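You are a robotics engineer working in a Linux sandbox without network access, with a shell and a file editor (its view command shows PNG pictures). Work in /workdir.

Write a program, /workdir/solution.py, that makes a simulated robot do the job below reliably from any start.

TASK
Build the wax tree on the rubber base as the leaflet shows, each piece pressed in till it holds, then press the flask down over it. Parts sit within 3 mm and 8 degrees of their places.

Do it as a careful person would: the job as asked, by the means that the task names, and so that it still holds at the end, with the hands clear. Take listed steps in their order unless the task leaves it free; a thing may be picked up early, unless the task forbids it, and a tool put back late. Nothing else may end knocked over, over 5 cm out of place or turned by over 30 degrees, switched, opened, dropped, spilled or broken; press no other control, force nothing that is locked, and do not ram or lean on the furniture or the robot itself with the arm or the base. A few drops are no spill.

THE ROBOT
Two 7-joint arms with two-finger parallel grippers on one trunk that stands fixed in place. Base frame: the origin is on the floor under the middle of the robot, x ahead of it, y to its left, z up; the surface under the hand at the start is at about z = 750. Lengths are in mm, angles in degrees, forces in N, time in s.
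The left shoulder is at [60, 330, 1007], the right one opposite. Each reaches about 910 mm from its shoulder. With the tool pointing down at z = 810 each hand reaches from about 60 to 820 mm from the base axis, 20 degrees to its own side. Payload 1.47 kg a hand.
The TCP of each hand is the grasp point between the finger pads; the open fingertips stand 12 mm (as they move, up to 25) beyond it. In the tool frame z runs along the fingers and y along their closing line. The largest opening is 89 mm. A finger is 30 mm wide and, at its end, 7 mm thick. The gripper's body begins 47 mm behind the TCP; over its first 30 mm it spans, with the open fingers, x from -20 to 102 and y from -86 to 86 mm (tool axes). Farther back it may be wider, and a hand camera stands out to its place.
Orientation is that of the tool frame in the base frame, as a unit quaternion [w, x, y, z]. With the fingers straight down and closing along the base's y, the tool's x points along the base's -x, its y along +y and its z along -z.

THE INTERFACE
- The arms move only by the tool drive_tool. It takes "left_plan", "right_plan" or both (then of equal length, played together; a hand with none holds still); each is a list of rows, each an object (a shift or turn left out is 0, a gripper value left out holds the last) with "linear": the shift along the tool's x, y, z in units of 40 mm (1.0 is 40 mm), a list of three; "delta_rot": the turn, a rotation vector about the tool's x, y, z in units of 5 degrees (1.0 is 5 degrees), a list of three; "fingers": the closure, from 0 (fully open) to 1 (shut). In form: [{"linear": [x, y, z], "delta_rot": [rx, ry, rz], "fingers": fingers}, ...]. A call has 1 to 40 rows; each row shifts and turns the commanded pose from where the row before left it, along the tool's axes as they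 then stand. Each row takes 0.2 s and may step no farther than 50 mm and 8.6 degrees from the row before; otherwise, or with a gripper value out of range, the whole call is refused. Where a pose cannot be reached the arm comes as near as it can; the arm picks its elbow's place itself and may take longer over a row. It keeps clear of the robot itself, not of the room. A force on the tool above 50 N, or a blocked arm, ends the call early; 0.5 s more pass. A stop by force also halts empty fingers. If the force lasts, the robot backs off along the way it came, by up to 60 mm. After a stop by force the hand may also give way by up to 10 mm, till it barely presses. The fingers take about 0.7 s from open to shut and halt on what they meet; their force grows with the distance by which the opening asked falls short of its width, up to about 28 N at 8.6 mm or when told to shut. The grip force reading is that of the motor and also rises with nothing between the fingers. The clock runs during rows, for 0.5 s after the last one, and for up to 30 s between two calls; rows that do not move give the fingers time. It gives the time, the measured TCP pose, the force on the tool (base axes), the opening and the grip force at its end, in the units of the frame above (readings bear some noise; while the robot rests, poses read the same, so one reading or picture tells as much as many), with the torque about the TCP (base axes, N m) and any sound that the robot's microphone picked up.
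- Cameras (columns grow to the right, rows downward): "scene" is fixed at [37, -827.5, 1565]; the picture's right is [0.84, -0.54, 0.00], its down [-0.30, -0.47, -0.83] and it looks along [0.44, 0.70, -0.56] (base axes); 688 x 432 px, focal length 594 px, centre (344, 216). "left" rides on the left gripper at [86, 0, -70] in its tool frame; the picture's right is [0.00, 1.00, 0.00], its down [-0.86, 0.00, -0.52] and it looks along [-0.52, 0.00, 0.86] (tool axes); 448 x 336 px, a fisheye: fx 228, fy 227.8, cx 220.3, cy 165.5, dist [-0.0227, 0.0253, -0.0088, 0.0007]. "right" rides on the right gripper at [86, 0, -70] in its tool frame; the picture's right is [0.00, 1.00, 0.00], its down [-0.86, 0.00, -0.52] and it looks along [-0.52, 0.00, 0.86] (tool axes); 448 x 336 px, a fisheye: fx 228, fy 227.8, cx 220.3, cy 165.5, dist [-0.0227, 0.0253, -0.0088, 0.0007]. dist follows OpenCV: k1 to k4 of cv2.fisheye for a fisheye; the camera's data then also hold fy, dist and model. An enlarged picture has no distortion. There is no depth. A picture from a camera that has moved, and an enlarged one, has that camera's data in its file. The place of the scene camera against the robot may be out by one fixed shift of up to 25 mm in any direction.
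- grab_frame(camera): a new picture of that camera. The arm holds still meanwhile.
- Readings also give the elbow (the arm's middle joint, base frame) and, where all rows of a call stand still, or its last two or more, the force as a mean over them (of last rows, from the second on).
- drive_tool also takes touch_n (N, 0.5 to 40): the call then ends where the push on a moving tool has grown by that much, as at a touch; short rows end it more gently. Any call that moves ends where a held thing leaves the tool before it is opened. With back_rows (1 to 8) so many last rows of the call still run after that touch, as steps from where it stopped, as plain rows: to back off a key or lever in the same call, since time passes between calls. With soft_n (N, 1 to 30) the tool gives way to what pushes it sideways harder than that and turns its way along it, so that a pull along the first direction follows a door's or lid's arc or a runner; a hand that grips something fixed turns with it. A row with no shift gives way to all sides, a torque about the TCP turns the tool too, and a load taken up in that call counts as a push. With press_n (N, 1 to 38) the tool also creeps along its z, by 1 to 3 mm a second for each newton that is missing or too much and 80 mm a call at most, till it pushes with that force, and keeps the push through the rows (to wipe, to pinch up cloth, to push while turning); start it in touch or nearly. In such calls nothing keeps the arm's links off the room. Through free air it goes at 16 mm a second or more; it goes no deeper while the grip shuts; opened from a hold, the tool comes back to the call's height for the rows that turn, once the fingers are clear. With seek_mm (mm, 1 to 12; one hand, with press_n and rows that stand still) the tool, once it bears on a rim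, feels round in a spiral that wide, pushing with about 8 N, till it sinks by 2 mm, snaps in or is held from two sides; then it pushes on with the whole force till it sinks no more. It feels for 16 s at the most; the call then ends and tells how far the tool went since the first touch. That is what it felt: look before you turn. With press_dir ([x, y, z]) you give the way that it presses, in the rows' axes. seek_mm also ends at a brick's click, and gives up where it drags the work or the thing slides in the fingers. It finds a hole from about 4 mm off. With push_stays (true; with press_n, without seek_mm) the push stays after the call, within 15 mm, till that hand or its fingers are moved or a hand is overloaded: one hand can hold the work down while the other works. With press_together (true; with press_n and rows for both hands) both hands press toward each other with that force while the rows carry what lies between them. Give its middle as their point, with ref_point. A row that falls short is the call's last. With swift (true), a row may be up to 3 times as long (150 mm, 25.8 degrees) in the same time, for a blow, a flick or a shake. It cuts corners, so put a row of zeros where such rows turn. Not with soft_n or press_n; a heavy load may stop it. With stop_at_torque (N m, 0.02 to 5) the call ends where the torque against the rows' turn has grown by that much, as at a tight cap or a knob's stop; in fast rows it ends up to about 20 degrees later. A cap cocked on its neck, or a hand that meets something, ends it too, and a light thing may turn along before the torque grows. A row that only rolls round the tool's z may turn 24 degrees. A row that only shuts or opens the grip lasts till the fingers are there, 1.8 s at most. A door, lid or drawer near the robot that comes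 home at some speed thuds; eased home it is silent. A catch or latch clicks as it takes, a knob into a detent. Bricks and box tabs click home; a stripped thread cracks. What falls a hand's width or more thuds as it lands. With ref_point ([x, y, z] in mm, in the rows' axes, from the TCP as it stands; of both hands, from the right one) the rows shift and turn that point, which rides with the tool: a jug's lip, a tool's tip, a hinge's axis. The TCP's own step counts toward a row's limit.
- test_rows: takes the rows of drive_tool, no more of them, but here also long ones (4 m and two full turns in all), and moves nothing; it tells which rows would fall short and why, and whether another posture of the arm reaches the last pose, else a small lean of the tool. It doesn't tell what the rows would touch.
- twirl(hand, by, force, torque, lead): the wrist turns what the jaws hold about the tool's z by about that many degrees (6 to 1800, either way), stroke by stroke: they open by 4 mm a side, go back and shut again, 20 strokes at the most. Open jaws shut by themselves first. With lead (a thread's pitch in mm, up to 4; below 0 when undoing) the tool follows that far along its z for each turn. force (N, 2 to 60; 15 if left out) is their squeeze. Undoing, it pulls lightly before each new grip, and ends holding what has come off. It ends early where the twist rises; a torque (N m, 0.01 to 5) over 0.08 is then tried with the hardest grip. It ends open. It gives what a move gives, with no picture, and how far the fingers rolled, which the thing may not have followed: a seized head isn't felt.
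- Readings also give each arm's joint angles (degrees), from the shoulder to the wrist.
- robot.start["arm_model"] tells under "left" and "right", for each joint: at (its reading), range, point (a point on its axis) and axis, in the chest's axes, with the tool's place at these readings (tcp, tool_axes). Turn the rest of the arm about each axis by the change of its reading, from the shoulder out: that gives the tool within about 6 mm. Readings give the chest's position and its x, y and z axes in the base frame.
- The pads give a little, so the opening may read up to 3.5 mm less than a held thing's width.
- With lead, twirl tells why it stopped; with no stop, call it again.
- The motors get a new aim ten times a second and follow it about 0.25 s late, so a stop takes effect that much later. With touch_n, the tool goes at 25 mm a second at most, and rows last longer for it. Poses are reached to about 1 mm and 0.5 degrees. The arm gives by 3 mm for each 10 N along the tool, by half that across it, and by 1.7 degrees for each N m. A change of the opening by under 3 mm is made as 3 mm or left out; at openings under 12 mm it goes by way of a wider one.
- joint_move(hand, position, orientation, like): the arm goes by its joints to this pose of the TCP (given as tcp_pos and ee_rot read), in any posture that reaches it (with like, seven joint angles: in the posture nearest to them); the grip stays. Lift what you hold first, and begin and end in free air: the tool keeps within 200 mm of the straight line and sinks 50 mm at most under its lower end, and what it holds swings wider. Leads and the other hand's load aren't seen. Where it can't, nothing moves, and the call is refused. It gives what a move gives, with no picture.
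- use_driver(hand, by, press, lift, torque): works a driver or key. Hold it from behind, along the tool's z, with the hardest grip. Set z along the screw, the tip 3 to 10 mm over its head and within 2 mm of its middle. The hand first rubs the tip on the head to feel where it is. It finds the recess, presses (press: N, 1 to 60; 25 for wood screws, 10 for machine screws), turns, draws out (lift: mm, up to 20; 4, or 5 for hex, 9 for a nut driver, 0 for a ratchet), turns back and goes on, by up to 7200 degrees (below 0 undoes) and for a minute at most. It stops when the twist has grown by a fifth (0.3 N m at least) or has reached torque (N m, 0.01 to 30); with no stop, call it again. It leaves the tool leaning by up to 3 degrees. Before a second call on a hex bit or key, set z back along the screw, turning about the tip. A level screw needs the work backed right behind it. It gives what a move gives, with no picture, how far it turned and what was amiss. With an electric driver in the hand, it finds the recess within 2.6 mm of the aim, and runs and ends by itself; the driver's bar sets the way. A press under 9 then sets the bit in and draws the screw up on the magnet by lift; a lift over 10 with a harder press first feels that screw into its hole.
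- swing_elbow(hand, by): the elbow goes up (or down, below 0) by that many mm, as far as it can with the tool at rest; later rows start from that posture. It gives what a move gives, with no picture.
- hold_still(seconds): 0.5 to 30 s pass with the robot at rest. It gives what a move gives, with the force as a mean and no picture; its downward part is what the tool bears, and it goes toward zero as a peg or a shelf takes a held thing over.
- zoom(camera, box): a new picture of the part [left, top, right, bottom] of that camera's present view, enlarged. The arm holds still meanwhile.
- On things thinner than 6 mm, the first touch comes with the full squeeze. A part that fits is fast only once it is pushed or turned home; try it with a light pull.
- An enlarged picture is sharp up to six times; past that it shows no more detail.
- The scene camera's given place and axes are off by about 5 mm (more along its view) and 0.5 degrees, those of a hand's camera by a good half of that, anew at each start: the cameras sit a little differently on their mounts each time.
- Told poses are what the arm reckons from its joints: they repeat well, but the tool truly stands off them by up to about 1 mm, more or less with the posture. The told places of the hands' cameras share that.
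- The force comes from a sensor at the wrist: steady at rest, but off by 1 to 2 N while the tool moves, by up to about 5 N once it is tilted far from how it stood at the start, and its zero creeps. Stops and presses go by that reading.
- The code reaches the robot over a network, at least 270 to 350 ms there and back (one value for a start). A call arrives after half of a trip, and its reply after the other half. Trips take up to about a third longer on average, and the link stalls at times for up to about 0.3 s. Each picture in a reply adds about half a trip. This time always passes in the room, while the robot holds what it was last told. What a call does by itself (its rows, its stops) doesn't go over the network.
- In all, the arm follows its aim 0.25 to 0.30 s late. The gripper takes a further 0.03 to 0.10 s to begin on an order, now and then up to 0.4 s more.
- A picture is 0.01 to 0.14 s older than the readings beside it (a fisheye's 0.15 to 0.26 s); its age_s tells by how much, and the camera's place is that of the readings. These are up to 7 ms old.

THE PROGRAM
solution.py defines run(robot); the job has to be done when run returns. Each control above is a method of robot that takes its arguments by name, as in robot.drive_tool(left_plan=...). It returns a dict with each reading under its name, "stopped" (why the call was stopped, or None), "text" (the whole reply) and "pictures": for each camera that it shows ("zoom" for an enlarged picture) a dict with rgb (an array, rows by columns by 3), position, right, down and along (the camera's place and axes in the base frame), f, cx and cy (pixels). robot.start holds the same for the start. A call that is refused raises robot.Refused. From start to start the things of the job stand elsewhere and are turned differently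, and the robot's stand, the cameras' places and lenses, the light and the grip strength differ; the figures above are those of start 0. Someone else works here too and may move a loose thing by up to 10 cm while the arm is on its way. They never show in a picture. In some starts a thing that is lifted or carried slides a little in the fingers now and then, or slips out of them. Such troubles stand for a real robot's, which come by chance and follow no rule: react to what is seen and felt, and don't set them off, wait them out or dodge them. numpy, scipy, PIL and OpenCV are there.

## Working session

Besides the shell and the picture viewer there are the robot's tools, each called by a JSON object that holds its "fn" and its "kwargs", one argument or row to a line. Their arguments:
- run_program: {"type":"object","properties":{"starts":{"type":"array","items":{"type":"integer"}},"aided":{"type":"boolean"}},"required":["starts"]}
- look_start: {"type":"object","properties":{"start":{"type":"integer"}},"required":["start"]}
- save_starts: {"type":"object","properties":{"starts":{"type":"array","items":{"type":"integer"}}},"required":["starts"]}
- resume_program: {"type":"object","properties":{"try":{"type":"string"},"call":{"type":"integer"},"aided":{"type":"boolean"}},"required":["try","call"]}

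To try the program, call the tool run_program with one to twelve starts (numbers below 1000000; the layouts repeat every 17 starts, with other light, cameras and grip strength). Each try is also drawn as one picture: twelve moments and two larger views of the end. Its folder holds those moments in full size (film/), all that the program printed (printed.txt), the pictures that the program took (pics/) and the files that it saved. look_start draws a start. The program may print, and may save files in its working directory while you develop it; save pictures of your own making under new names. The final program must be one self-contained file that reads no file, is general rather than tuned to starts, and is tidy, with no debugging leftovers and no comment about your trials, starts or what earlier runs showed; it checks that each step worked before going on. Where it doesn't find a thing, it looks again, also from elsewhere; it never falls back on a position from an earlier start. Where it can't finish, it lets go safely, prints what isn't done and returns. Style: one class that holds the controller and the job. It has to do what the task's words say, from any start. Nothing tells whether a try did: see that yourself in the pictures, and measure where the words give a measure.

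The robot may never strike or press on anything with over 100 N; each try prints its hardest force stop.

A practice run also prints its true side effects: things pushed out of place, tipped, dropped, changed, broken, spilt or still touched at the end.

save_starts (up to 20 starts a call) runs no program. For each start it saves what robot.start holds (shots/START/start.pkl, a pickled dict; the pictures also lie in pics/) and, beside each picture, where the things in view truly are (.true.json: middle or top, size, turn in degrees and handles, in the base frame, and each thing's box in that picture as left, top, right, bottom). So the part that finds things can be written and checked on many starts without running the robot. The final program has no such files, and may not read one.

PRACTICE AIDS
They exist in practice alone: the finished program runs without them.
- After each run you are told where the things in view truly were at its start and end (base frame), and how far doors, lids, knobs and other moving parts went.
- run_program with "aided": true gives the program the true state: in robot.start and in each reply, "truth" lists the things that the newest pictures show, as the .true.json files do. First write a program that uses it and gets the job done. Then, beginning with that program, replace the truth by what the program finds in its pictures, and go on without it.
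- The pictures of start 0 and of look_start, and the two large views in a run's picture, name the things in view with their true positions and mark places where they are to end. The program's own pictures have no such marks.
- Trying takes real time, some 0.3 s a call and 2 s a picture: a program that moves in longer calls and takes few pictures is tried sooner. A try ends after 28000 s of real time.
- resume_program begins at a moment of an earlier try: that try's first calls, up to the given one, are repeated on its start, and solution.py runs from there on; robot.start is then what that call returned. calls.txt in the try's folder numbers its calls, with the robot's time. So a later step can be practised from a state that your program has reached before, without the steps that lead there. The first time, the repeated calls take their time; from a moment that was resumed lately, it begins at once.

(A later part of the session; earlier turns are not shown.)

View /workdir/v/m.jpg

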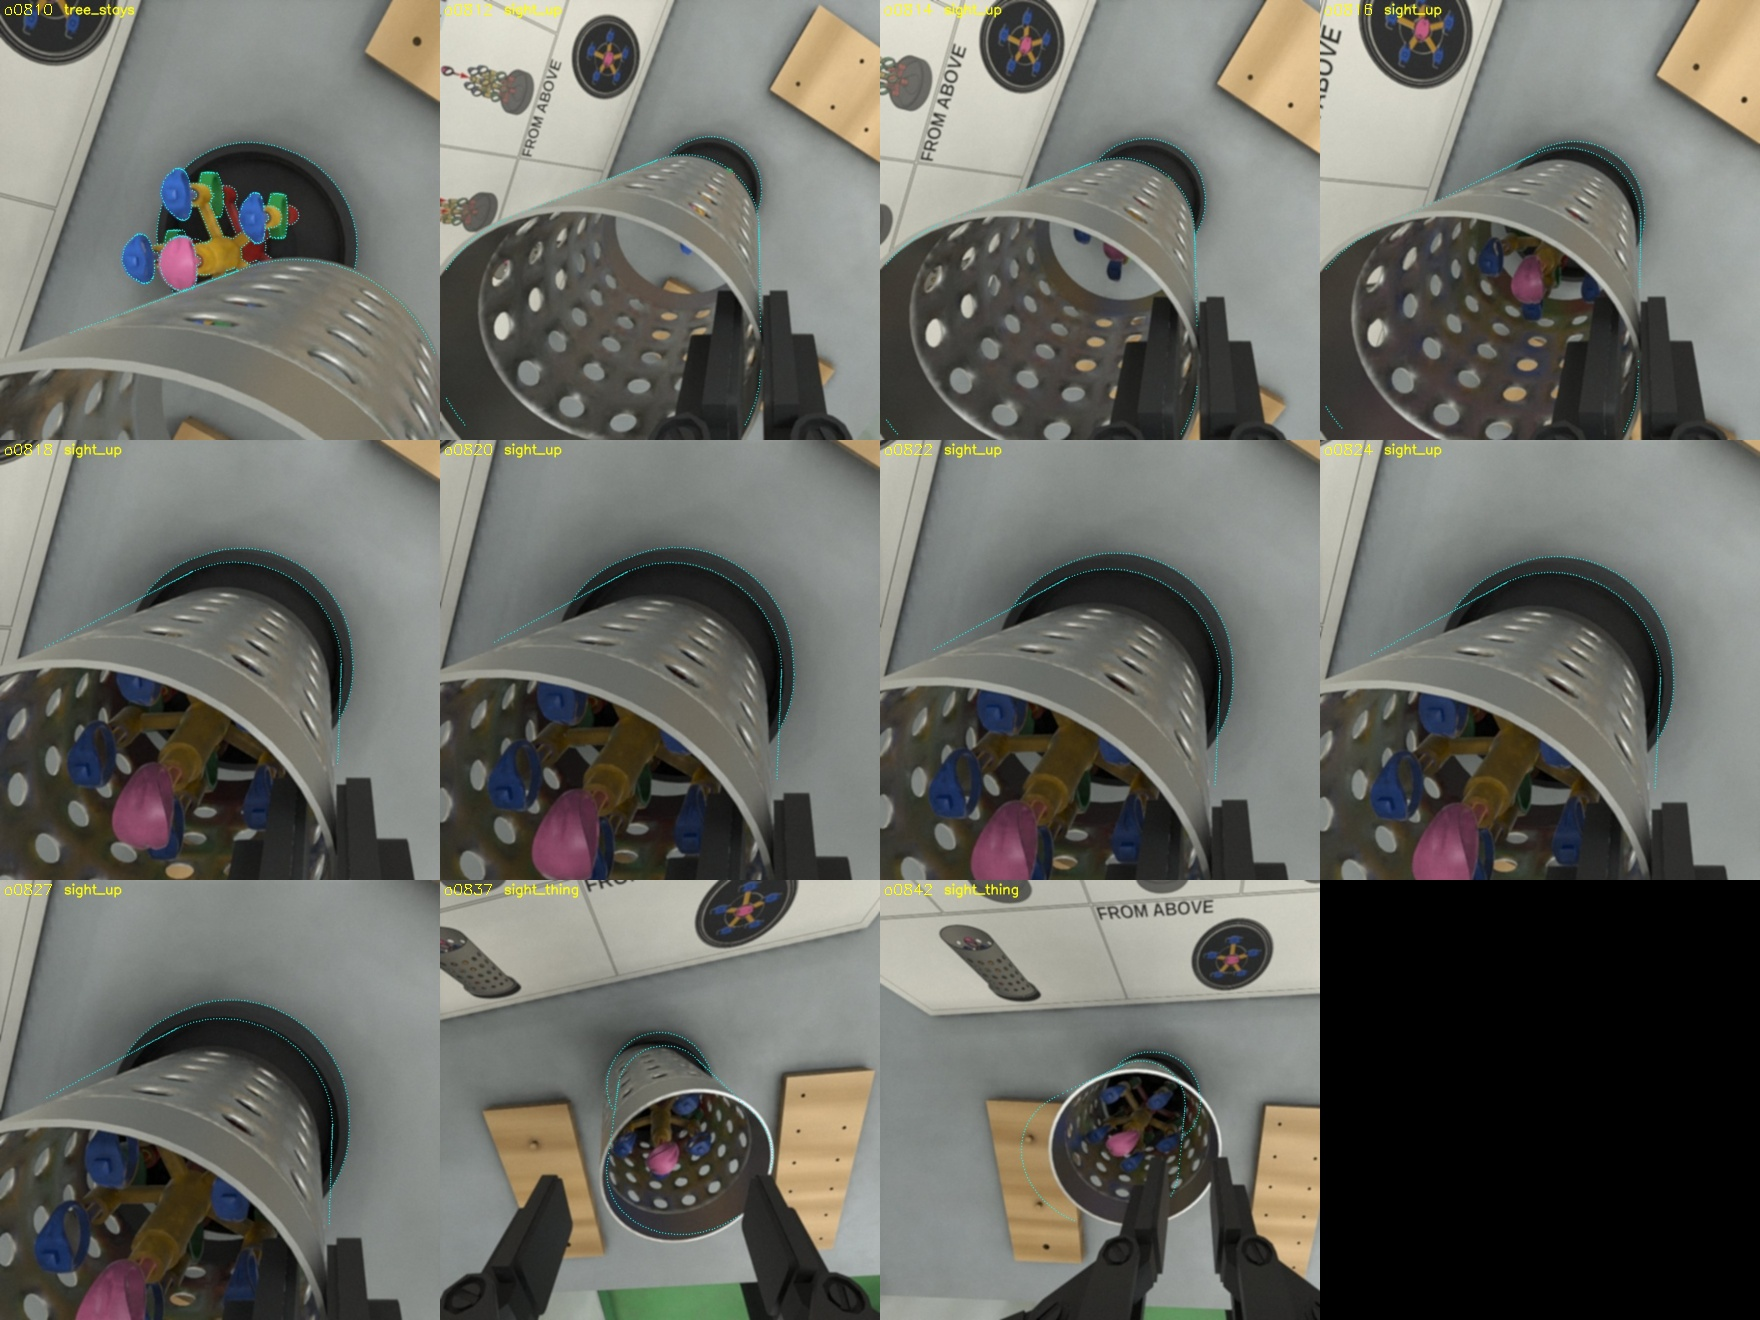

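```bash
cd /workdir; cat replay.py; cat src/c_vision.py; cat dev/harness.py
```

```text
from dbg import *
import glob, json, os
G=loadall(); globals().update(G)
np.set_printoptions(precision=2,suppress=True,linewidth=160)
def state(run,n=None):
    f=f'runs/{run}/state_{n}.pkl' if n else sorted(glob.glob(f'runs/{run}/state_*.pkl'),key=os.path.getmtime)[0]
    b=object.__new__(WaxTreeBuilder); vars(b).update(pickle.load(open(f,'rb'))); return b
def view_of(run,num,hand,opening=88.8):
    f=f'runs/{run}/pics/{num:03d}_zoom'; p=json.load(open(f+'.json')); p['rgb']=cv2.imread(f+'.png')[:,:,::-1].copy()
    told=frame(Rotation.from_matrix(np.c_[p['right'],p['down'],p['along']]).as_matrix(),p['position'])
    v=make_view(p,told@hand.mount,hand.balance); v.tool=told@inverse(CAMERA); screen_off(v,hand_screens(v.tool,opening,6)); return v
# ---------------------------------------------------------------- pictures

# Shares of red and blue in a colour, once the table is balanced to grey.
HUES = {'grey': (0.333, 0.333), 'wood': (0.415, 0.24), 'yellow': (0.50, 0.125), 'red': (0.58, 0.20),
        'green': (0.25, 0.26), 'blue': (0.20, 0.51), 'pink': (0.44, 0.32)}
# For edges, where sheen makes a colour pale: its angle about grey, the half width of that, and the least strength.
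TINTS = {'red': (-20, 19, 0.06), 'pink': (-7, 22, 0.05), 'yellow': (-53, 14, 0.18), 'green': (-139, 45, 0.045), 'blue': (127, 45, 0.07)}
COLOURS = [None, 'black', *HUES]


def make_view(picture, pose, balance):
    """An enlarged picture with its true camera pose, as hue and brightness."""
    rgb = cv2.GaussianBlur(picture['rgb'].astype(np.float32), (0, 0), 0.8) * np.float32(balance)
    total = rgb.sum(axis=2) + 24
    return Record(pose=pose, f=picture['f'], centre=np.array([picture['cx'], picture['cy']]) - 0.5,
                  hue=(rgb[..., ::2] + 8) / total[..., None], light=rgb.mean(axis=2),
                  size=rgb.shape[:2], screens=[], doubt=0.0, likeness={}, rgb=picture['rgb'])


def likeness(view, colour):
    """For each pixel how much it is of that colour, from 0 to 1."""
    if colour not in view.likeness:
        if colour == 'black':
            share = 0.5 + 4 * (0.5 - view.light / np.percentile(view.light, 85))
            share = np.minimum(share, 2 * likeness(view, 'grey') + 0.2)
        else:
            own, share = np.float32(HUES[colour]), 1
            for other in (np.float32(hue) for name, hue in HUES.items() if name != colour):
                way = (own - other) / np.sum((own - other) ** 2)
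                share = np.minimum(share, 2 * (view.hue @ way - other @ way) - 0.5)
        view.likeness[colour] = np.clip(share, 0, 1).astype(np.float32)
    return view.likeness[colour]


def tinted(view, colour, places):
    """How much the picture has a tint of that colour at these places; it falls by about 1 across a clear edge."""
    if colour == 'black':
        return -1.2 * np.log(sample(view.light, places) + 10)
    angle, width, least = TINTS[colour]
    tint = (sample(view.hue, places) - 1 / 3) @ np.array([1, 1j]) * np.exp(-1j * np.radians(angle))
    return np.clip(0.5 + np.minimum((tint.real - least) / 0.05, (width - np.abs(np.angle(tint, deg=True))) / 10), 0, 1)


def project(view, points):
    """Pixel places and depths of points."""
    local = (points - view.pose[:3, 3]) @ view.pose[:3, :3]
    depth = np.maximum(local[..., 2], 1)
    return view.f * local[..., :2] / depth[..., None] + view.centre, depth


def sight(view, pixels):
    """Directions in which pixels are seen."""
    flat = (np.asarray(pixels, float) - view.centre) / view.f
    return np.concatenate([flat, np.ones_like(flat[..., :1])], axis=-1) @ view.pose[:3, :3].T


def at_height(view, pixels, height):
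    """Where the lines of sight through pixels meet a level plane."""
    ray = sight(view, pixels)
    return view.pose[:3, 3] + ray * (height - view.pose[2, 3]) / np.minimum(ray[..., 2:], -1e-3)


def sample(image, pixels, nearest=False):
    places = np.float32(pixels).reshape(len(pixels), -1, 2)
    values = cv2.remap(image, places, None, cv2.INTER_NEAREST if nearest else cv2.INTER_LINEAR,
                       borderMode=cv2.BORDER_REPLICATE)
    return values.reshape(pixels.shape[:-1] + image.shape[2:])


def in_picture(view, pixels, margin=0):
    return np.all((pixels >= margin) & (pixels < np.array(view.size[::-1]) - 1 - margin), axis=-1)


def screened(view, points):
    """Which points are hidden by one of the view's screens: boxes such as the fingers."""
    hidden = np.zeros(len(points), bool)
    for pose, low, high in view.screens:
        eye = apply(inverse(pose), view.pose[:3, 3])
        ray = apply(inverse(pose), points) - eye + 1e-9
        ends = np.stack([(low - eye) / ray, (high - eye) / ray])
        enter, leave = ends.min(axis=0).max(axis=1), ends.max(axis=0).min(axis=1)
        hidden |= (enter < leave) & (enter < 1) & (leave > 0)
    return hidden


def paint(view, placed):
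    """Draws (shape, pose) pairs far to near, the flask over all: a picture of their numbers from 1, and each piece's hull."""
    hulls = []
    for number, (shape, pose) in enumerate(placed):
        pixels, depth = project(view, apply(pose, shape.points))
        pixels = np.float32(np.clip(pixels, -5000, 5000))
        for piece in shape.pieces:
            corners = piece[cv2.convexHull(pixels[piece], returnPoints=False)[:, 0]]
            hulls.append((depth[piece].mean() * (shape.colour != 'grey'), number, corners, pixels[corners]))
    numbers = np.zeros(view.size, np.uint8)
    for _, number, _, pixels in sorted(hulls, key=lambda hull: -hull[0]):
        cv2.fillConvexPoly(numbers, np.int32(np.round(pixels * 16)), number + 1, shift=4)
    return numbers, hulls


def outlines(view, placed):
    """For each placed shape the points of its outline that should show, and the outward normals."""
    numbers, hulls = paint(view, placed)
    colours = np.array([0] + [COLOURS.index(shape.colour) for shape, _ in placed])
    found = []
    for number, (shape, pose) in enumerate(placed):
        own = [hull for hull in hulls if hull[1] == number]
        first = np.concatenate([hull[2] for hull in own])
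        second = np.concatenate([np.roll(hull[2], -1) for hull in own])
        start = np.concatenate([hull[3] for hull in own])
        edge = np.concatenate([np.roll(hull[3], -1, axis=0) for hull in own]) - start
        length = np.linalg.norm(edge, axis=1) + 1e-6
        run = np.cumsum(length)
        along = np.arange(1, run[-1], 3.0)
        which = np.searchsorted(run, along)
        part = 1 - ((run[which] - along) / length[which])[:, None]
        pixels = start[which] + part * edge[which]
        normal = (edge[:, ::-1] * [1, -1] / length[:, None])[which]
        keep = np.flatnonzero(in_picture(view, pixels, 5))
        if len(keep):
            probes = pixels[keep, None] + np.array([-1.5, 1.6, 3, 4.5])[:, None] * normal[keep, None]
            probes = sample(numbers, probes, nearest=True)
            keep = keep[(probes[:, 0] == number + 1) & np.all(colours[probes[:, 1:]] != colours[number + 1], axis=1)]
        ends = first[which[keep]], second[which[keep]]
        points = apply(pose, shape.points[ends[0]] * (1 - part[keep]) + shape.points[ends[1]] * part[keep])
        shown = ~screened(view, points)
        found.append((points[shown], normal[keep][shown]))
    return found


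def find_edges(view, colour, pixels, normals, reach):
    """How far along each normal the colour ends, in pixels, and whether it does so within reach."""
    steps = np.arange(-reach - 4, reach + 5)
    places = pixels[:, None] + steps[:, None] * normals[:, None]
    share = tinted(view, colour, places)
    drop = (share[:, 1:-7] + share[:, 2:-6] + share[:, 3:-5] - share[:, 5:-3] - share[:, 6:-2] - share[:, 7:-1]) / 3
    best = np.argmax(drop * (1 - 0.5 * np.abs(steps[4:-4]) / reach), axis=1)
    rows = np.arange(len(best))
    window = places[rows[:, None], best[:, None] + np.arange(1, 8)]
    tone = sample(view.light, window)[..., None] if colour == 'black' else sample(view.hue, window)
    contrast = tone[:, :1] - tone[:, -1:]
    inside = np.sum((tone - tone[:, -1:]) * contrast, axis=2) / (np.sum(contrast ** 2, axis=2) + 1e-9)
    offset = steps[4:-4][best] - 3.5 + np.clip(inside, 0, 1).sum(axis=1)
    return offset, (drop[rows, best] > 0.4) & in_picture(view, window[:, 3], 3)


def body(parts, pose, doubt, axes=np.eye(3)):
    """A rigid group of (shape, pose in the group); doubt is the spread of its pose, in mm and degrees along the axes."""
    return Record(parts=parts, pose=pose, doubt=np.broadcast_to(np.array(doubt, float), 6), axes=axes, match=0.0, count=0)


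def narrowing(reach):
    """Ever smaller reaches for a fit, from about this one on."""
    return [step for step in (12, 8, 5, 3, 2, 1.2, 0.7, 0.5) if step <= max(reach, 1.2)]


def fit(bodies, views, reaches=(3, 2, 1.2, 0.7, 0.5)):
    """Moves the bodies, and the views whose place is in doubt, till the outlines lie on the pictures' edges.

    Each round looks for edges within its reach (mm).  A body's match is the share of its outline that agrees, in all
    or in a view that shows enough of it; its support is how many points agree, less some for those that don't.
    """
    movers = bodies + views
    believed = [mover.pose for mover in movers]
    doubt = np.concatenate([one.doubt for one in bodies] + [[view.doubt] * 3 + [0] * 3 for view in views]) + 1e-4
    axes = block_diag(*[one.axes for one in bodies for _ in range(2)], np.eye(6 * len(views)))
    trust = axes @ np.diag(doubt ** -2) @ axes.T
    owners = [index for index, one in enumerate(bodies) for _ in one.parts]
    for reach in reaches:
        placed = [(shape, one.pose @ pose) for one in bodies for shape, pose in one.parts]
        slopes, gaps, spans, whose, counts = [np.zeros((0, len(doubt)))], [[]], [[]], [[]], np.zeros((len(bodies), len(views)))
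        for column, view in enumerate(views, len(bodies)):
            for index, (shape, _), (points, normals) in zip(owners, placed, outlines(view, placed)):
                if not len(points) or shape.colour == 'grey':
                    continue
                pixels, depth = project(view, points)
                scale = depth.mean() / view.f
                offset, seen = find_edges(view, shape.colour, pixels, normals, int(np.clip(reach / scale, 3, 40)))
                slant = np.sum(normals * (pixels - view.centre), axis=1) / view.f
                push = np.c_[normals, -slant] @ view.pose[:3, :3].T
                slope = np.zeros((len(points), len(doubt)))
                slope[:, 6 * index:6 * index + 3] = push
                slope[:, 6 * index + 3:6 * index + 6] = np.radians(np.cross(points - bodies[index].pose[:3, 3], push))
                slope[:, 6 * column:6 * column + 3] = -push
                slopes.append(slope[seen])
                gaps.append((offset * depth / view.f)[seen])
                spans.append(np.full(seen.sum(), max(0.25, 1.5 * scale)))
                whose.append(np.full(seen.sum(), index * len(views) + column - len(bodies)))
                counts[index, column - len(bodies)] += len(points)
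        slopes, gaps, spans, whose = map(np.concatenate, (slopes, gaps, spans, whose))
        drift = np.concatenate([difference(then, mover.pose) for then, mover in zip(believed, movers)])
        change = np.zeros(len(doubt))
        for tighten in (0.6, 0.4, 0.25, 0.2):
            weight = (1 + ((gaps - slopes @ change) / np.maximum(spans, tighten * reach)) ** 2) ** -2 / (2 * spans) ** 2
            change = np.linalg.solve((slopes.T * weight) @ slopes + trust, (slopes.T * weight) @ gaps - trust @ drift)
        for mover, step in zip(movers, change.reshape(-1, 6)):
            mover.pose = nudged(mover.pose, step)
    agreeing = np.bincount(np.int32(whose), np.abs(gaps - slopes @ change) < 1.5 * spans, counts.size).reshape(counts.shape)
    for one, agrees, count in zip(bodies, agreeing, counts):
        one.count, one.match = count.sum(), min(agrees.sum() / max(count.sum(), 1), *(agrees + 20) / (count + 20))
        one.support = agrees.sum() - 0.5 * (count - agrees).sum()
        shape, pose = one.parts[0]
        if shape.colour == 'grey':
            field = edge_field(views[0])
            flask = max((fit_flask(views[0], field, one.pose @ pose, part * one.doubt, one.pose[:3, 3], one.axes) for part in (1, 0.3)),
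                        key=lambda flask: flask.match)
            one.pose, one.match, one.support = flask.pose @ inverse(pose), 1.4 * flask.match, flask.match - 0.33




import time, pickle, traceback, sys
np.set_printoptions(precision=1, suppress=True, linewidth=170)
LOG = open('log.txt', 'w'); LOG2 = open('log2.txt', 'w')
STATE = Record(t=0, n=0, truth=[], pics=0, save=True, calls=0, depth=0)
def say(*a):
    print('[%d %.0f]' % (STATE.calls, STATE.t) + ' ' * STATE.depth, *a, file=LOG); LOG.flush()
def overlay_save(view, placed, tag, back=0):
    k = 2
    im = cv2.resize(view.rgb[:, :, ::-1].copy(), None, fx=k, fy=k, interpolation=cv2.INTER_CUBIC)
    for o in (outlines(view, placed) if placed else []):
        if len(o[0]):
            for u, v in project(view, o[0])[0]: cv2.circle(im, (int((u + .5) * k), int((v + .5) * k)), 1, (255, 255, 0), -1)
    cv2.putText(im, tag, (130, 28), 0, .9, (0, 255, 255), 2)
    cv2.imwrite('o%04d.jpg' % (STATE.calls + back), im, [1, 85])
def watch(robot):
    for name in ('drive_tool', 'joint_move', 'zoom', 'grab_frame', 'hold_still', 'swing_elbow'):
        def wrap(f, name=name):
            def g(**k):
                try: r = f(**k)
                except robot.Refused as e:
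                    say('!! REFUSED', name, str(e)[:300]); raise
                STATE.calls += 1; STATE.splits = 0; STATE.t = r.get('time_s', STATE.t); STATE.last = r
                print(STATE.calls, name, *['%s %s o%s F%s M%s' % (h[0], r[h + '_tcp_pos'], r[h + '_opening'], r[h + '_contact_force'], r[h + '_moment']) for h in ('left', 'right') if h + '_tcp_pos' in r and (h + '_plan' in k or k.get('hand') == h)], k.get('press_n', ''), file=LOG2, flush=True)
                if r.get('truth'): STATE.truth = r['truth']
                if r.get('stopped'):
                    s = r['stopped']; say(*(('touch', s[11:17]) if 'as much as was asked' in s else ('!! stopped', name, s[:160])))
                if k.get('seek_mm'): say('SEEK', r['text'][:r['text'].find('time_s')][-300:].replace('\n', ' '))
                for line in r.get('text', '').split('\n'):
                    if 'sound' in line.lower() or 'heard' in line.lower(): say(line[:200], k.get('press_n', ''), [(x, r[x]) for x in r if 'hear' in x or 'sound' in x])
                return r
            return g
        setattr(robot, name, wrap(getattr(robot, name)))
def describe(t):
    return '%s %s tilt %.0f s%.2f m%.2f' % (t.kind, middle(t), angle_between(t.pose[:3, 2], Z), t.score, t.match)
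_fit = fit
def fit(bodies, views, reaches=(3, 2, 1.2, 0.7, 0.5)):
    who = sys._getframe(1).f_code.co_name
    if who == 'fit_tree': who = sys._getframe(2).f_code.co_name
    before = [b.pose for b in bodies]
    _fit(bodies, views, reaches)
    if who == 'note_grip': LOG2.write('guess m%.2f s%.0f %s' % (bodies[0].match, bodies[0].support, (difference(before[0], bodies[0].pose).reshape(2, 3) @ bodies[0].axes).ravel()) + '\n')
    elif who not in ('recognise', 'calibrate', 'search_tree', 'find_base') and any(b.doubt.any() for b in bodies):
        if STATE.save:
            for k, v in enumerate(views): overlay_save(v, [(s, b.pose @ p) for b in bodies for s, p in b.parts], who, k + 1 - len(views))
        say('fit', who, *['| m%.2f n%d s%.0f %s' % (b.match, b.count, b.support, ' '.join('%.1f' % x for x in (difference(p, b.pose).reshape(2, 3) @ b.axes).ravel())) for b, p in zip(bodies, before) if b.doubt.any()])
def trace(b, *names):
    for name in names:
        def wrap(f, name=name):
            def g(*a, **k):
                t = time.time(); STATE.depth += 1; r = f(*a, **k); STATE.depth -= 1
                h = [x for x in a if any(x is y for y in b.hands)] or [x.hand for x in a if hasattr(x, 'hand')]
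                extra = '%s %s o%.1f F%s' % (h[0].name[0], h[0].pose[:3, 3], h[0].opening, h[0].force) if h else ''
                if h and h[0].load and b.tree and name in ('lower', 'press', 'sits'):
                    extra += ' tip%s' % (inverse(b.tree.pose) @ h[0].pose @ h[0].load.grip)[:3, 3]
                if name == 'watch': w = b.other(a[0]); extra = '%s eye %s' % (w.station, (w.pose @ CAMERA)[:3, 3] - (a[1] @ a[0].load.grip)[:3, 3])
                if name == 'survey': extra = 'missing %d wall %.0f front %.0f' % (len(b.wanted()) - len(b.things), b.wall, b.front)
                if name == 'locate' and r: extra = describe(r)
                if name.startswith('press') and not b.snapped: extra += ' !! no snap'
                if name == 'route':
                    extra = a[0].kind + ('' if r is None else ' drag %s %s' % (r.hand.name, r.way) if r.aim == 'drag' else ' %s %s %s %s room %.1f %.1f ease %.0f z%s take%s put%s' % (r.aim, r.seat, r.choose.__name__, r.hand.name, r.room, r.there, r.comfort, (r.goal @ inverse(a[0].pose) @ r.grasp.tool)[:3, 2], np.int32(r.taking), np.int32(r.putting)))
                say(name, '!! False' if r is not None and not isinstance(r, Record) and not r and name not in ('lower', 'twist') else r if isinstance(r, (bool, np.bool_, str, type(None))) else '', extra, '(%.0fs)' % (time.time() - t))
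                return r
            return g
        setattr(b, name, wrap(getattr(b, name)))
def checkpoints(b):
    def wrap(f):
        def g(*a):
            if len(b.snags) >= globals().get('MOST_SNAGS', 14): raise RuntimeError('snags')
            pickle.dump({k: v for k, v in vars(b).items() if k != 'robot' and not callable(v)}, open('state_%d.pkl' % STATE.calls, 'wb'))
            say('=== part', len(b.tree.parts) if b.tree else 0, a[0]); return f(*a)
        return g
    b.locate = wrap(b.locate)
def grips(b):
    def wrap(f):
        def g(hand, held, views):
            before = hand.load.grip; r = f(hand, held, views); d = difference(before, hand.load.grip)
            if held.match < 0.5 or not r or np.abs(d / [2, 2, 2, 6, 6, 6]).max() > 1: say('GRIP', r if r else '!! lost', 'm%.2f' % held.match, d)
            return r
        return g
    b.note_grip = wrap(b.note_grip)
TRACED = 'route locate survey pick lift twist insert press lower set_down move search_tree recover still_seated sits watch drag press_flask'.split()
def run(robot):
    watch(robot)
    try:
        if 'RESUME' in globals():
            b = object.__new__(WaxTreeBuilder); vars(b).update(pickle.loads(RESUME[1])); b.robot = robot; STATE.calls = RESUME[0]
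        else: b = WaxTreeBuilder(robot)
        trace(b, *[n for n in TRACED if hasattr(b, n)]); checkpoints(b); grips(b)
        if 'experiment' in globals(): experiment(b)
        else: b.build()
        h = b.hands[0]; c = apply(b.tree.pose, 90 * Z)
        if b.overlook(h, c, aside=130): b.look(h, c, 300)
    except Exception:
        say('!! ERROR', 'snags' if 'Error: snags' in traceback.format_exc() else traceback.format_exc()[-700:])
    say('END')
```

```bash
cd /workdir; cat src/a_geo.py src/b_shapes.py src/e1_control.py
```

```text
"""Builds the wax tree of the leaflet on its rubber base and presses the flask down over it."""
import itertools
from types import SimpleNamespace as Record

import cv2
import numpy as np
from scipy.linalg import block_diag
from scipy.spatial import ConvexHull, cKDTree
from scipy.spatial.transform import Rotation

X, Y, Z = np.eye(3)


# ---------------------------------------------------------------- poses (4 x 4 matrices, mm)

def unit(vector):
    return np.asarray(vector, float) / np.linalg.norm(vector)


def frame(rotation=np.eye(3), origin=(0, 0, 0)):
    pose = np.eye(4)
    pose[:3, :3], pose[:3, 3] = rotation, origin
    return pose


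def shift(vector):
    return frame(origin=vector)


def turn(axis, degrees):
    return frame(Rotation.from_rotvec(np.radians(degrees) * np.asarray(axis, float)).as_matrix())


def inverse(pose):
    return frame(pose[:3, :3].T, -pose[:3, :3].T @ pose[:3, 3])


def apply(pose, points):
    return np.asarray(points, float) @ pose[:3, :3].T + pose[:3, 3]


def difference(start, end):
    """The shift (mm) and rotation vector (degrees), in base axes, from one pose to another."""
    spin = Rotation.from_matrix(end[:3, :3] @ start[:3, :3].T).as_rotvec(degrees=True)
    return np.r_[end[:3, 3] - start[:3, 3], spin]


def nudged(pose, change):
    """The pose after a shift and a turn about its own origin, both in base axes."""
    spin = Rotation.from_rotvec(change[3:], degrees=True).as_matrix()
    return frame(spin @ pose[:3, :3], pose[:3, 3] + change[:3])


def upright(pose, origin):
    """The pose without its tilt, at another origin."""
    return shift(origin) @ turn(Z, heading(pose[:3, 0]))


def between(low, high):
    """A pose straight over the low one, on the way up to the high one."""
    return shift(0.5 * (high[2, 3] - low[2, 3]) * Z) @ low


def heading(vector):
    return np.degrees(np.arctan2(vector[1], vector[0]))


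def angle_between(first, second):
    return np.degrees(np.arccos(np.clip(unit(first) @ unit(second), -1, 1)))


def wrapped(degrees, period=360):
    return (degrees + period / 2) % period - period / 2


# ---------------------------------------------------------------- shapes (z up the axis; rings lie in y-z)

TABLE = 750.0
BOARD_HEIGHT = 14.0
RING_CENTRE = 23.7
RING_RADIUS = 10.2
CUP_CIRCLE = 27.0
CUP_HEIGHT = 14.5
PEG_DEPTH = 8.1
FLASK_RADIUS = 44.5
FLASK_BORE = 41.0
FLASK_LENGTH = 150.0
FLASK_ENDS = [np.eye(4), shift(FLASK_LENGTH * Z) @ turn(X, 180)]
FLASK_BAND = 22.0
FLASK_HOLES = 14
FLASK_HOLE_PITCH = 21.2
LEAFLET_WIDTH = 420.0
LEAFLET_LEAN = 20.0
LEAFLET_BOX = np.array([(-8, -215, -5), (5, 215, 310)])


def lathed(profile, sides=20):
    """The corners of a solid of revolution with this (radius, height) profile."""
    angles = np.linspace(0, 2 * np.pi, sides, endpoint=False)
    return np.array([(r * np.cos(a), r * np.sin(a), z) for r, z in profile for a in angles])


def thinned(points, spacing):
    return points[np.unique(np.round(points / spacing), axis=0, return_index=True)[1]]


def lathed_skin(profile, spacing):
    """Points all over a surface of revolution."""
    rings = [spot for start, end in zip(profile, profile[1:])
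             for spot in np.linspace(start, end, int(np.hypot(*np.subtract(end, start)) / spacing) + 2)]
    return np.vstack([lathed([spot], int(2 * np.pi * spot[0] / spacing) + 1) for spot in rings])


def solid(colour, pieces, skin=None, period=1):
    """A shape made of convex pieces, the same after each period of turn; a gripper has to keep clear of its skin."""
    ends = np.cumsum([len(piece) for piece in pieces])
    if skin is None:
        edges = np.vstack([piece[ConvexHull(piece).simplices[:, pair]] for piece in pieces for pair in ([0, 1], [1, 2], [2, 0])])
        skin = thinned(np.linspace(edges[:, 0], edges[:, 1], 20).reshape(-1, 3), 1.8)
    return Record(colour=colour, points=np.vstack(pieces), skin=skin, period=period, middle=np.vstack(pieces)[:, 2].max() / 2 * Z,
                  pieces=[np.arange(end - len(piece), end) for end, piece in zip(ends, pieces)])


def sunk(shape, depth):
    """What shows of a shape whose lower end is in a hole."""
    return Record(**{**vars(shape), 'points': np.maximum(shape.points, [-np.inf, -np.inf, depth])})


def tier_shape(colour, shoulder, top):
    pieces = [lathed([(7.28, 0), (7.28, 12)]), lathed([(6.42, 12), (6.42, shoulder - 0.5), (5.9, shoulder)]), lathed(top)]
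    cup = lathed([(4.67, 0), (4.67, CUP_HEIGHT)]) + CUP_CIRCLE * X
    arm = lathed([(2.63, 5), (2.63, CUP_CIRCLE - 2)], 10)[:, ::-1] + 2.9 * Z
    return solid(colour, pieces + [apply(turn(Z, 72 * k), piece) for k in range(5) for piece in (cup, arm)], period=72)


def ring_shape(colour, bore, sections, extras=()):
    """A ring on its peg; a section is its angle from the peg, half width, outer radius and bevel."""
    def section(angle):
        half, outer, bevel = (np.interp(abs(angle), *np.array(sections).T[[0, column]]) for column in (1, 2, 3))
        way = np.array([0, np.sin(np.radians(angle)), -np.cos(np.radians(angle))])
        return [side * x * X + r * way + RING_CENTRE * Z
                for side in (1, -1) for x, r in ((half, bore), (half, outer - bevel), (0.4 * half, outer))]
    angles = np.linspace(-180, 180, 17 if len(sections) > 6 else 25)
    pieces = [np.array(section(start) + section(end)) for start, end in zip(angles, angles[1:])]
    return solid(colour, pieces + [lathed([(1.05, 0), (1.75, 0.8), (1.75, RING_CENTRE - 9.5)], 12), *extras], period=180)


def box_corners(low, high):
    return np.array([(x, y, z) for x in (low[0], high[0]) for y in (low[1], high[1]) for z in (low[2], high[2])], float)


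SHAPES = {
    'base': solid('black', [lathed([(51.9, 0), (51.9, 21.2)], 48), lathed([(19, 6), (8, 24)])],
                  lathed_skin([(52, 0), (52, 21.2), (45, 21.2), (45, 6), (19, 6), (8, 24), (4, 24)], 3)),
    'stem': solid('red', [lathed([(2.75, 0), (3.9, 1), (3.9, 16.5)]),
                          lathed([(5.65, 16.5), (6.25, 17.1), (6.25, 29.4), (5.65, 30)]),
                          lathed([(3.9, 30), (3.9, 39), (2.75, 40)])]),
    'red tier': tier_shape('red', 46.4, [(3.93, 46.4), (3.93, 55.2), (3.1, 56)]),
    'yellow tier': tier_shape('yellow', 38, [(4.7, 38), (4.7, 46.2)]),
    'band': ring_shape('green', 8.75, [(22.5 * k, 2.7, 10.8 if k % 2 else 10.0, 0.25) for k in range(9)]),
    'signet': ring_shape('blue', 8.55, [(0, 1.3, 10.2, 0.45), (90, 1.4, 10.2, 0.5), (120, 1.65, 10.3, 0.5),
                                        (150, 3.2, 11.45, 0.3), (180, 4.95, 10.85, 0.3)],
                         [box_corners((-1.8, -1.8, 34), (1.8, 1.8, 36.8))]),
    'dome': ring_shape('pink', 8.36, [(0, 1.6, 10.2, 0.3), (45, 1.7, 10.2, 0.3), (90, 2.2, 10.35, 0.5),
                                      (120, 3.3, 10.75, 0.5), (150, 5.4, 11.35, 1.1), (180, 6.0, 11.7, 1.1)]),
    'flask': solid('grey', [lathed([(FLASK_RADIUS, 0), (FLASK_RADIUS, FLASK_LENGTH)], 48)],
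                   lathed_skin([(FLASK_RADIUS, 0), (FLASK_RADIUS, FLASK_LENGTH)], 5)),
}


# ---------------------------------------------------------------- the controller and the job

BUILD_ORDER = ['base', 'stem', 'red tier', *['band'] * 5, 'yellow tier', *['signet'] * 5, 'dome', 'flask']
CUPS = [apply(turn(Z, yaw), CUP_CIRCLE * X) + (CUP_HEIGHT - PEG_DEPTH) * Z for yaw in (0, 72, -72, 144, -144)]
# For each part the earlier one that bears it, and its place on that.
SEATS = [None, (0, 7.5 * Z), (0, 37.5 * Z), *((2, cup) for cup in CUPS), (2, 46.4 * Z), *((8, cup) for cup in CUPS),
         (8, (46.2 - PEG_DEPTH) * Z), (0, 8 * Z)]
# How far each kind of part goes into its seat.
DEPTHS = {'stem': 16.5, 'red tier': 10, 'yellow tier': 10, 'flask': 13, **dict.fromkeys(RINGS, PEG_DEPTH)}
# How far above its seat a part stands before it is pressed in.
LOOSE = 1.2
# How far above a seat's mouth a part is lined up with it.
HOVER = 2.5
# A finger's corner sinks to the table in a thin ring, but only so much below its aim where it would jam.
HOOKING = {'band': 0.5, 'stem': 2}
# The opening at which both fingertips stand on the flask's rim.
STRADDLE = 74.0
CRUISE_HEIGHT = TABLE + 215
LOOK_HEIGHT = TABLE + 320
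SURVEY_HEIGHT = TABLE + 330
PARKING = {'left': (330, 370), 'right': (240, -560)}
# Camera places (x, y) and elevations from which the whole table shows.
SURVEY = {'right': [(620, -180, 87), (450, -180, 105)],
          'left': [(620, 90, 87), (450, 90, 105), (450, 360, 105), (620, 360, 87)]}
SURVEY_OFFSETS = [(0, 0, 0), (45, -70, -30), (-40, 70, -30)]
# Where on the table both hands work with ease.
WORK_SPOT = (500, 100)
DOWNWARD = np.array([turn(Z, yaw) @ turn(X, 180) for yaw in range(0, 360, 45)])
ATTEMPTS = 20
TOUCH = 3.0
SEATING = 5.0
BUMP = 10.0
# The force that takes each kind of part home, and by how much the last push is harder.
PRESSES = {'red tier': 24, 'yellow tier': 24, 'flask': 22, **dict.fromkeys(['stem', *RINGS], 15)}
HARDER = 1.35
# Under a push a cup bends outward by so many degrees.
BEND = 2.0
TREE_MATCH = 0.4
LEAST_EASE = 2.0
LEAST_ROOM = 0.4
LEAST_SCORE = {'black': 0.3, 'red': 0.25, 'yellow': 0.22, 'green': 0.25, 'blue': 0.1, 'pink': 0.25, 'grey': 0.35}


class WaxTreeBuilder:
    """Drives both arms, keeps track of what lies on the table, and does the job."""

    def __init__(self, robot):
        self.robot = robot
        self.hands = [Record(name=name, side=side, arm=read_arm(robot.start, name), lens=robot.start['pictures'][name], mount=np.eye(4),
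                             bias=np.zeros(3), balance=np.ones(3), calibrated=False, load=None, station=None)
                      for name, side in (('left', 1), ('right', -1))]
        self.wall = 480.0
        self.front = 620.0
        self.leaflet = None
        self.wood = np.zeros(MAP.shape[:2])
        self.things = []
        self.tree = None
        self.snags = []
        self.snapped = False
        self.random = np.random.default_rng(0)
        self.read(robot.start)

    # ------------------------------------------------------------ moving

    def other(self, hand):
        return self.hands[hand is self.hands[0]]

    def read(self, reply):
        for hand in self.hands:
            if f'{hand.name}_tcp_pos' in reply:
                rotation = Rotation.from_quat(np.roll(reply[f'{hand.name}_ee_rot'], -1)).as_matrix()
                hand.pose = frame(rotation, reply[f'{hand.name}_tcp_pos'])
                hand.joints = np.array(reply[f'{hand.name}_joint angles'])
                hand.opening = reply[f'{hand.name}_opening']
                hand.force = np.array(reply[f'{hand.name}_contact_force'])
        self.snapped |= 'snap' in str(reply.get('heard'))
        return reply

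    def drive(self, hand, rows, **options):
        return self.read(self.robot.drive_tool(**{f'{hand.name}_plan': rows}, **options))

    def glide(self, hand, *targets, step=35.0, **options):
        """Moves the tool along straight lines; tells whether it went all the way."""
        rows = rows_through([hand.pose, *targets], step) + [{'linear': [0, 0, 0]}]
        return not any(self.drive(hand, rows[first:first + 40], **options)['stopped'] for first in range(0, len(rows), 40))

    def set_opening(self, hand, opening):
        self.drive(hand, [{'fingers': float(np.clip(1 - opening / FULL_OPENING, 0, 1))}])

    def extremes(self, hand, pose):
        """The outermost points of the hand and its load at a tool pose."""
        points = hand_corners(pose[None], hand.opening)[0]
        return np.vstack([points, apply(pose @ hand.load.grip, hand.load.shape.points)]) if hand.load else points

    def gate(self, hand, pose):
        """A pose in free air over the given one, drawn in from the leaflet, the wall and the end of the reach."""
        outward = (pose[:3, 3] - 250 * pose[:3, 2] - hand.arm.points[0]) * [1, 1, 0]
        spot = pose[:3, 3] - unit(outward) * max(np.linalg.norm(outward) - 560, 0)
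        spot[2] += max(CRUISE_HEIGHT - self.extremes(hand, pose)[:, 2].min(), 0)
        return frame(pose[:3, :3], np.minimum(spot, [self.front, self.wall - 140, np.inf]))

    def swing(self, hand, target, joints, splits=3):
        """Goes by the joints to a pose in free air; by halves where the way would dip, stray or is refused."""
        like = solve_arm(hand.arm, target[None], [joints])[0][0]
        path = np.linspace(hand.joints, like, 11)
        tools = arm_chain(hand.arm, path)[2]
        points = np.vstack([self.extremes(hand, tool) for tool in tools])
        if not splits or (points[:, 2].min() > CRUISE_HEIGHT - 30 and np.all(points[:, :2] < [self.front + 110, self.wall - 20])):
            quaternion = np.roll(Rotation.from_matrix(target[:3, :3]).as_quat(), 1)
            try:
                return not self.read(self.robot.joint_move(hand=hand.name, position=target[:3, 3].tolist(),
                                                           orientation=quaternion.tolist(), like=like.tolist()))['stopped']
            except self.robot.Refused:
                if not splits:
                    return False
        return self.swing(hand, self.gate(hand, tools[5]), path[5], splits - 1) and self.swing(hand, target, like, splits - 1)

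    def cruise(self, hand, target, joints=None):
        """Goes up and across to the gate of a pose, in the posture that leads down to those joint angles."""
        if joints is None:
            joints = postures(hand.arm, target[None], self.wall)[0][0]
        leave, hand.station = self.gate(hand, hand.pose), None
        risen = np.abs(difference(hand.pose, leave)).max() < 5 or self.glide(hand, between(hand.pose, leave), leave)
        return risen and self.swing(hand, self.gate(hand, target), joints)

    def come_down(self, hand, target):
        """Goes from its gate to a pose, with care where things may be in the way."""
        if self.extremes(hand, target)[:, 2].min() > TABLE + FLASK_LENGTH + 20:
            return self.glide(hand, between(target, hand.pose), target)
        return self.glide(hand, between(target, hand.pose)) and self.glide(hand, target, touch_n=BUMP)

    def travel(self, hand, target, joints=None):
        return self.cruise(hand, target, joints) and self.come_down(hand, target)

    def lower(self, hand, distance, step=0.7, force=TOUCH):
        """Lowers the hand gently by that far at the most; tells whether it touched something."""
        count = int(np.clip(np.ceil(distance / step), 1, 38))
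        rows = [{'linear': (-hand.pose[2, :3] * distance / count / 40).tolist()}] * count
        return bool(self.drive(hand, rows, touch_n=force)['stopped'])

    def park(self, hand):
        """Takes a hand out of the way, after one that watches it."""
        if self.other(hand).station == 'watching':
            self.park(self.other(hand))
        place = shift((*PARKING[hand.name], CRUISE_HEIGHT + 60)) @ turn(X, 180)
        if hand.station != 'parked' and any(self.travel(hand, place) for _ in range(2)):
            hand.station = 'parked'

    # ------------------------------------------------------------ looking

    def look(self, hand, spot, size):
        """An enlarged picture, so many mm wide, round a spot."""
        lens = hand.lens
        local = apply(inverse(hand.pose @ CAMERA), spot)
        outward = np.radians(angle_between(local, Z)) * local[:2] / (np.linalg.norm(local[:2]) + 1e-9)
        half = np.clip(lens['f'] * np.arctan(size / 2 / np.linalg.norm(local)), 28, 160)
        middle = np.clip([lens['cx'], lens['cy']] + lens['f'] * outward, half, lens['rgb'].shape[1::-1] - half)
        box = np.int32(np.r_[middle - half, middle + half]).tolist()
        picture = self.robot.zoom(camera=hand.name, box=box)['pictures']['zoom']
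        axes = Rotation.from_matrix(np.c_[picture['right'], picture['down'], picture['along']]).as_matrix()
        # A picture's data tell the hand's pose more finely than the readings do, but with a bias against them.
        told = frame(axes, picture['position']) @ inverse(CAMERA)
        hand.bias += 0.4 * ((told - hand.pose)[:3, 3] - hand.bias)
        hand.pose = shift(-hand.bias) @ told
        view = make_view(picture, hand.pose @ CAMERA @ hand.mount, hand.balance)
        view.tool = hand.pose
        screen_off(view, hand_screens(view.tool, hand.opening, 6) + hand_screens(self.other(hand).pose, self.other(hand).opening))
        if hand.load and hand.load.by_faces:
            view.screens += [(view.tool @ turn(Z, yaw), (-40, hand.opening / 2 - 0.7, 0), (40, hand.opening / 2 + 1, 40)) for yaw in (0, 180)]
        return view
```

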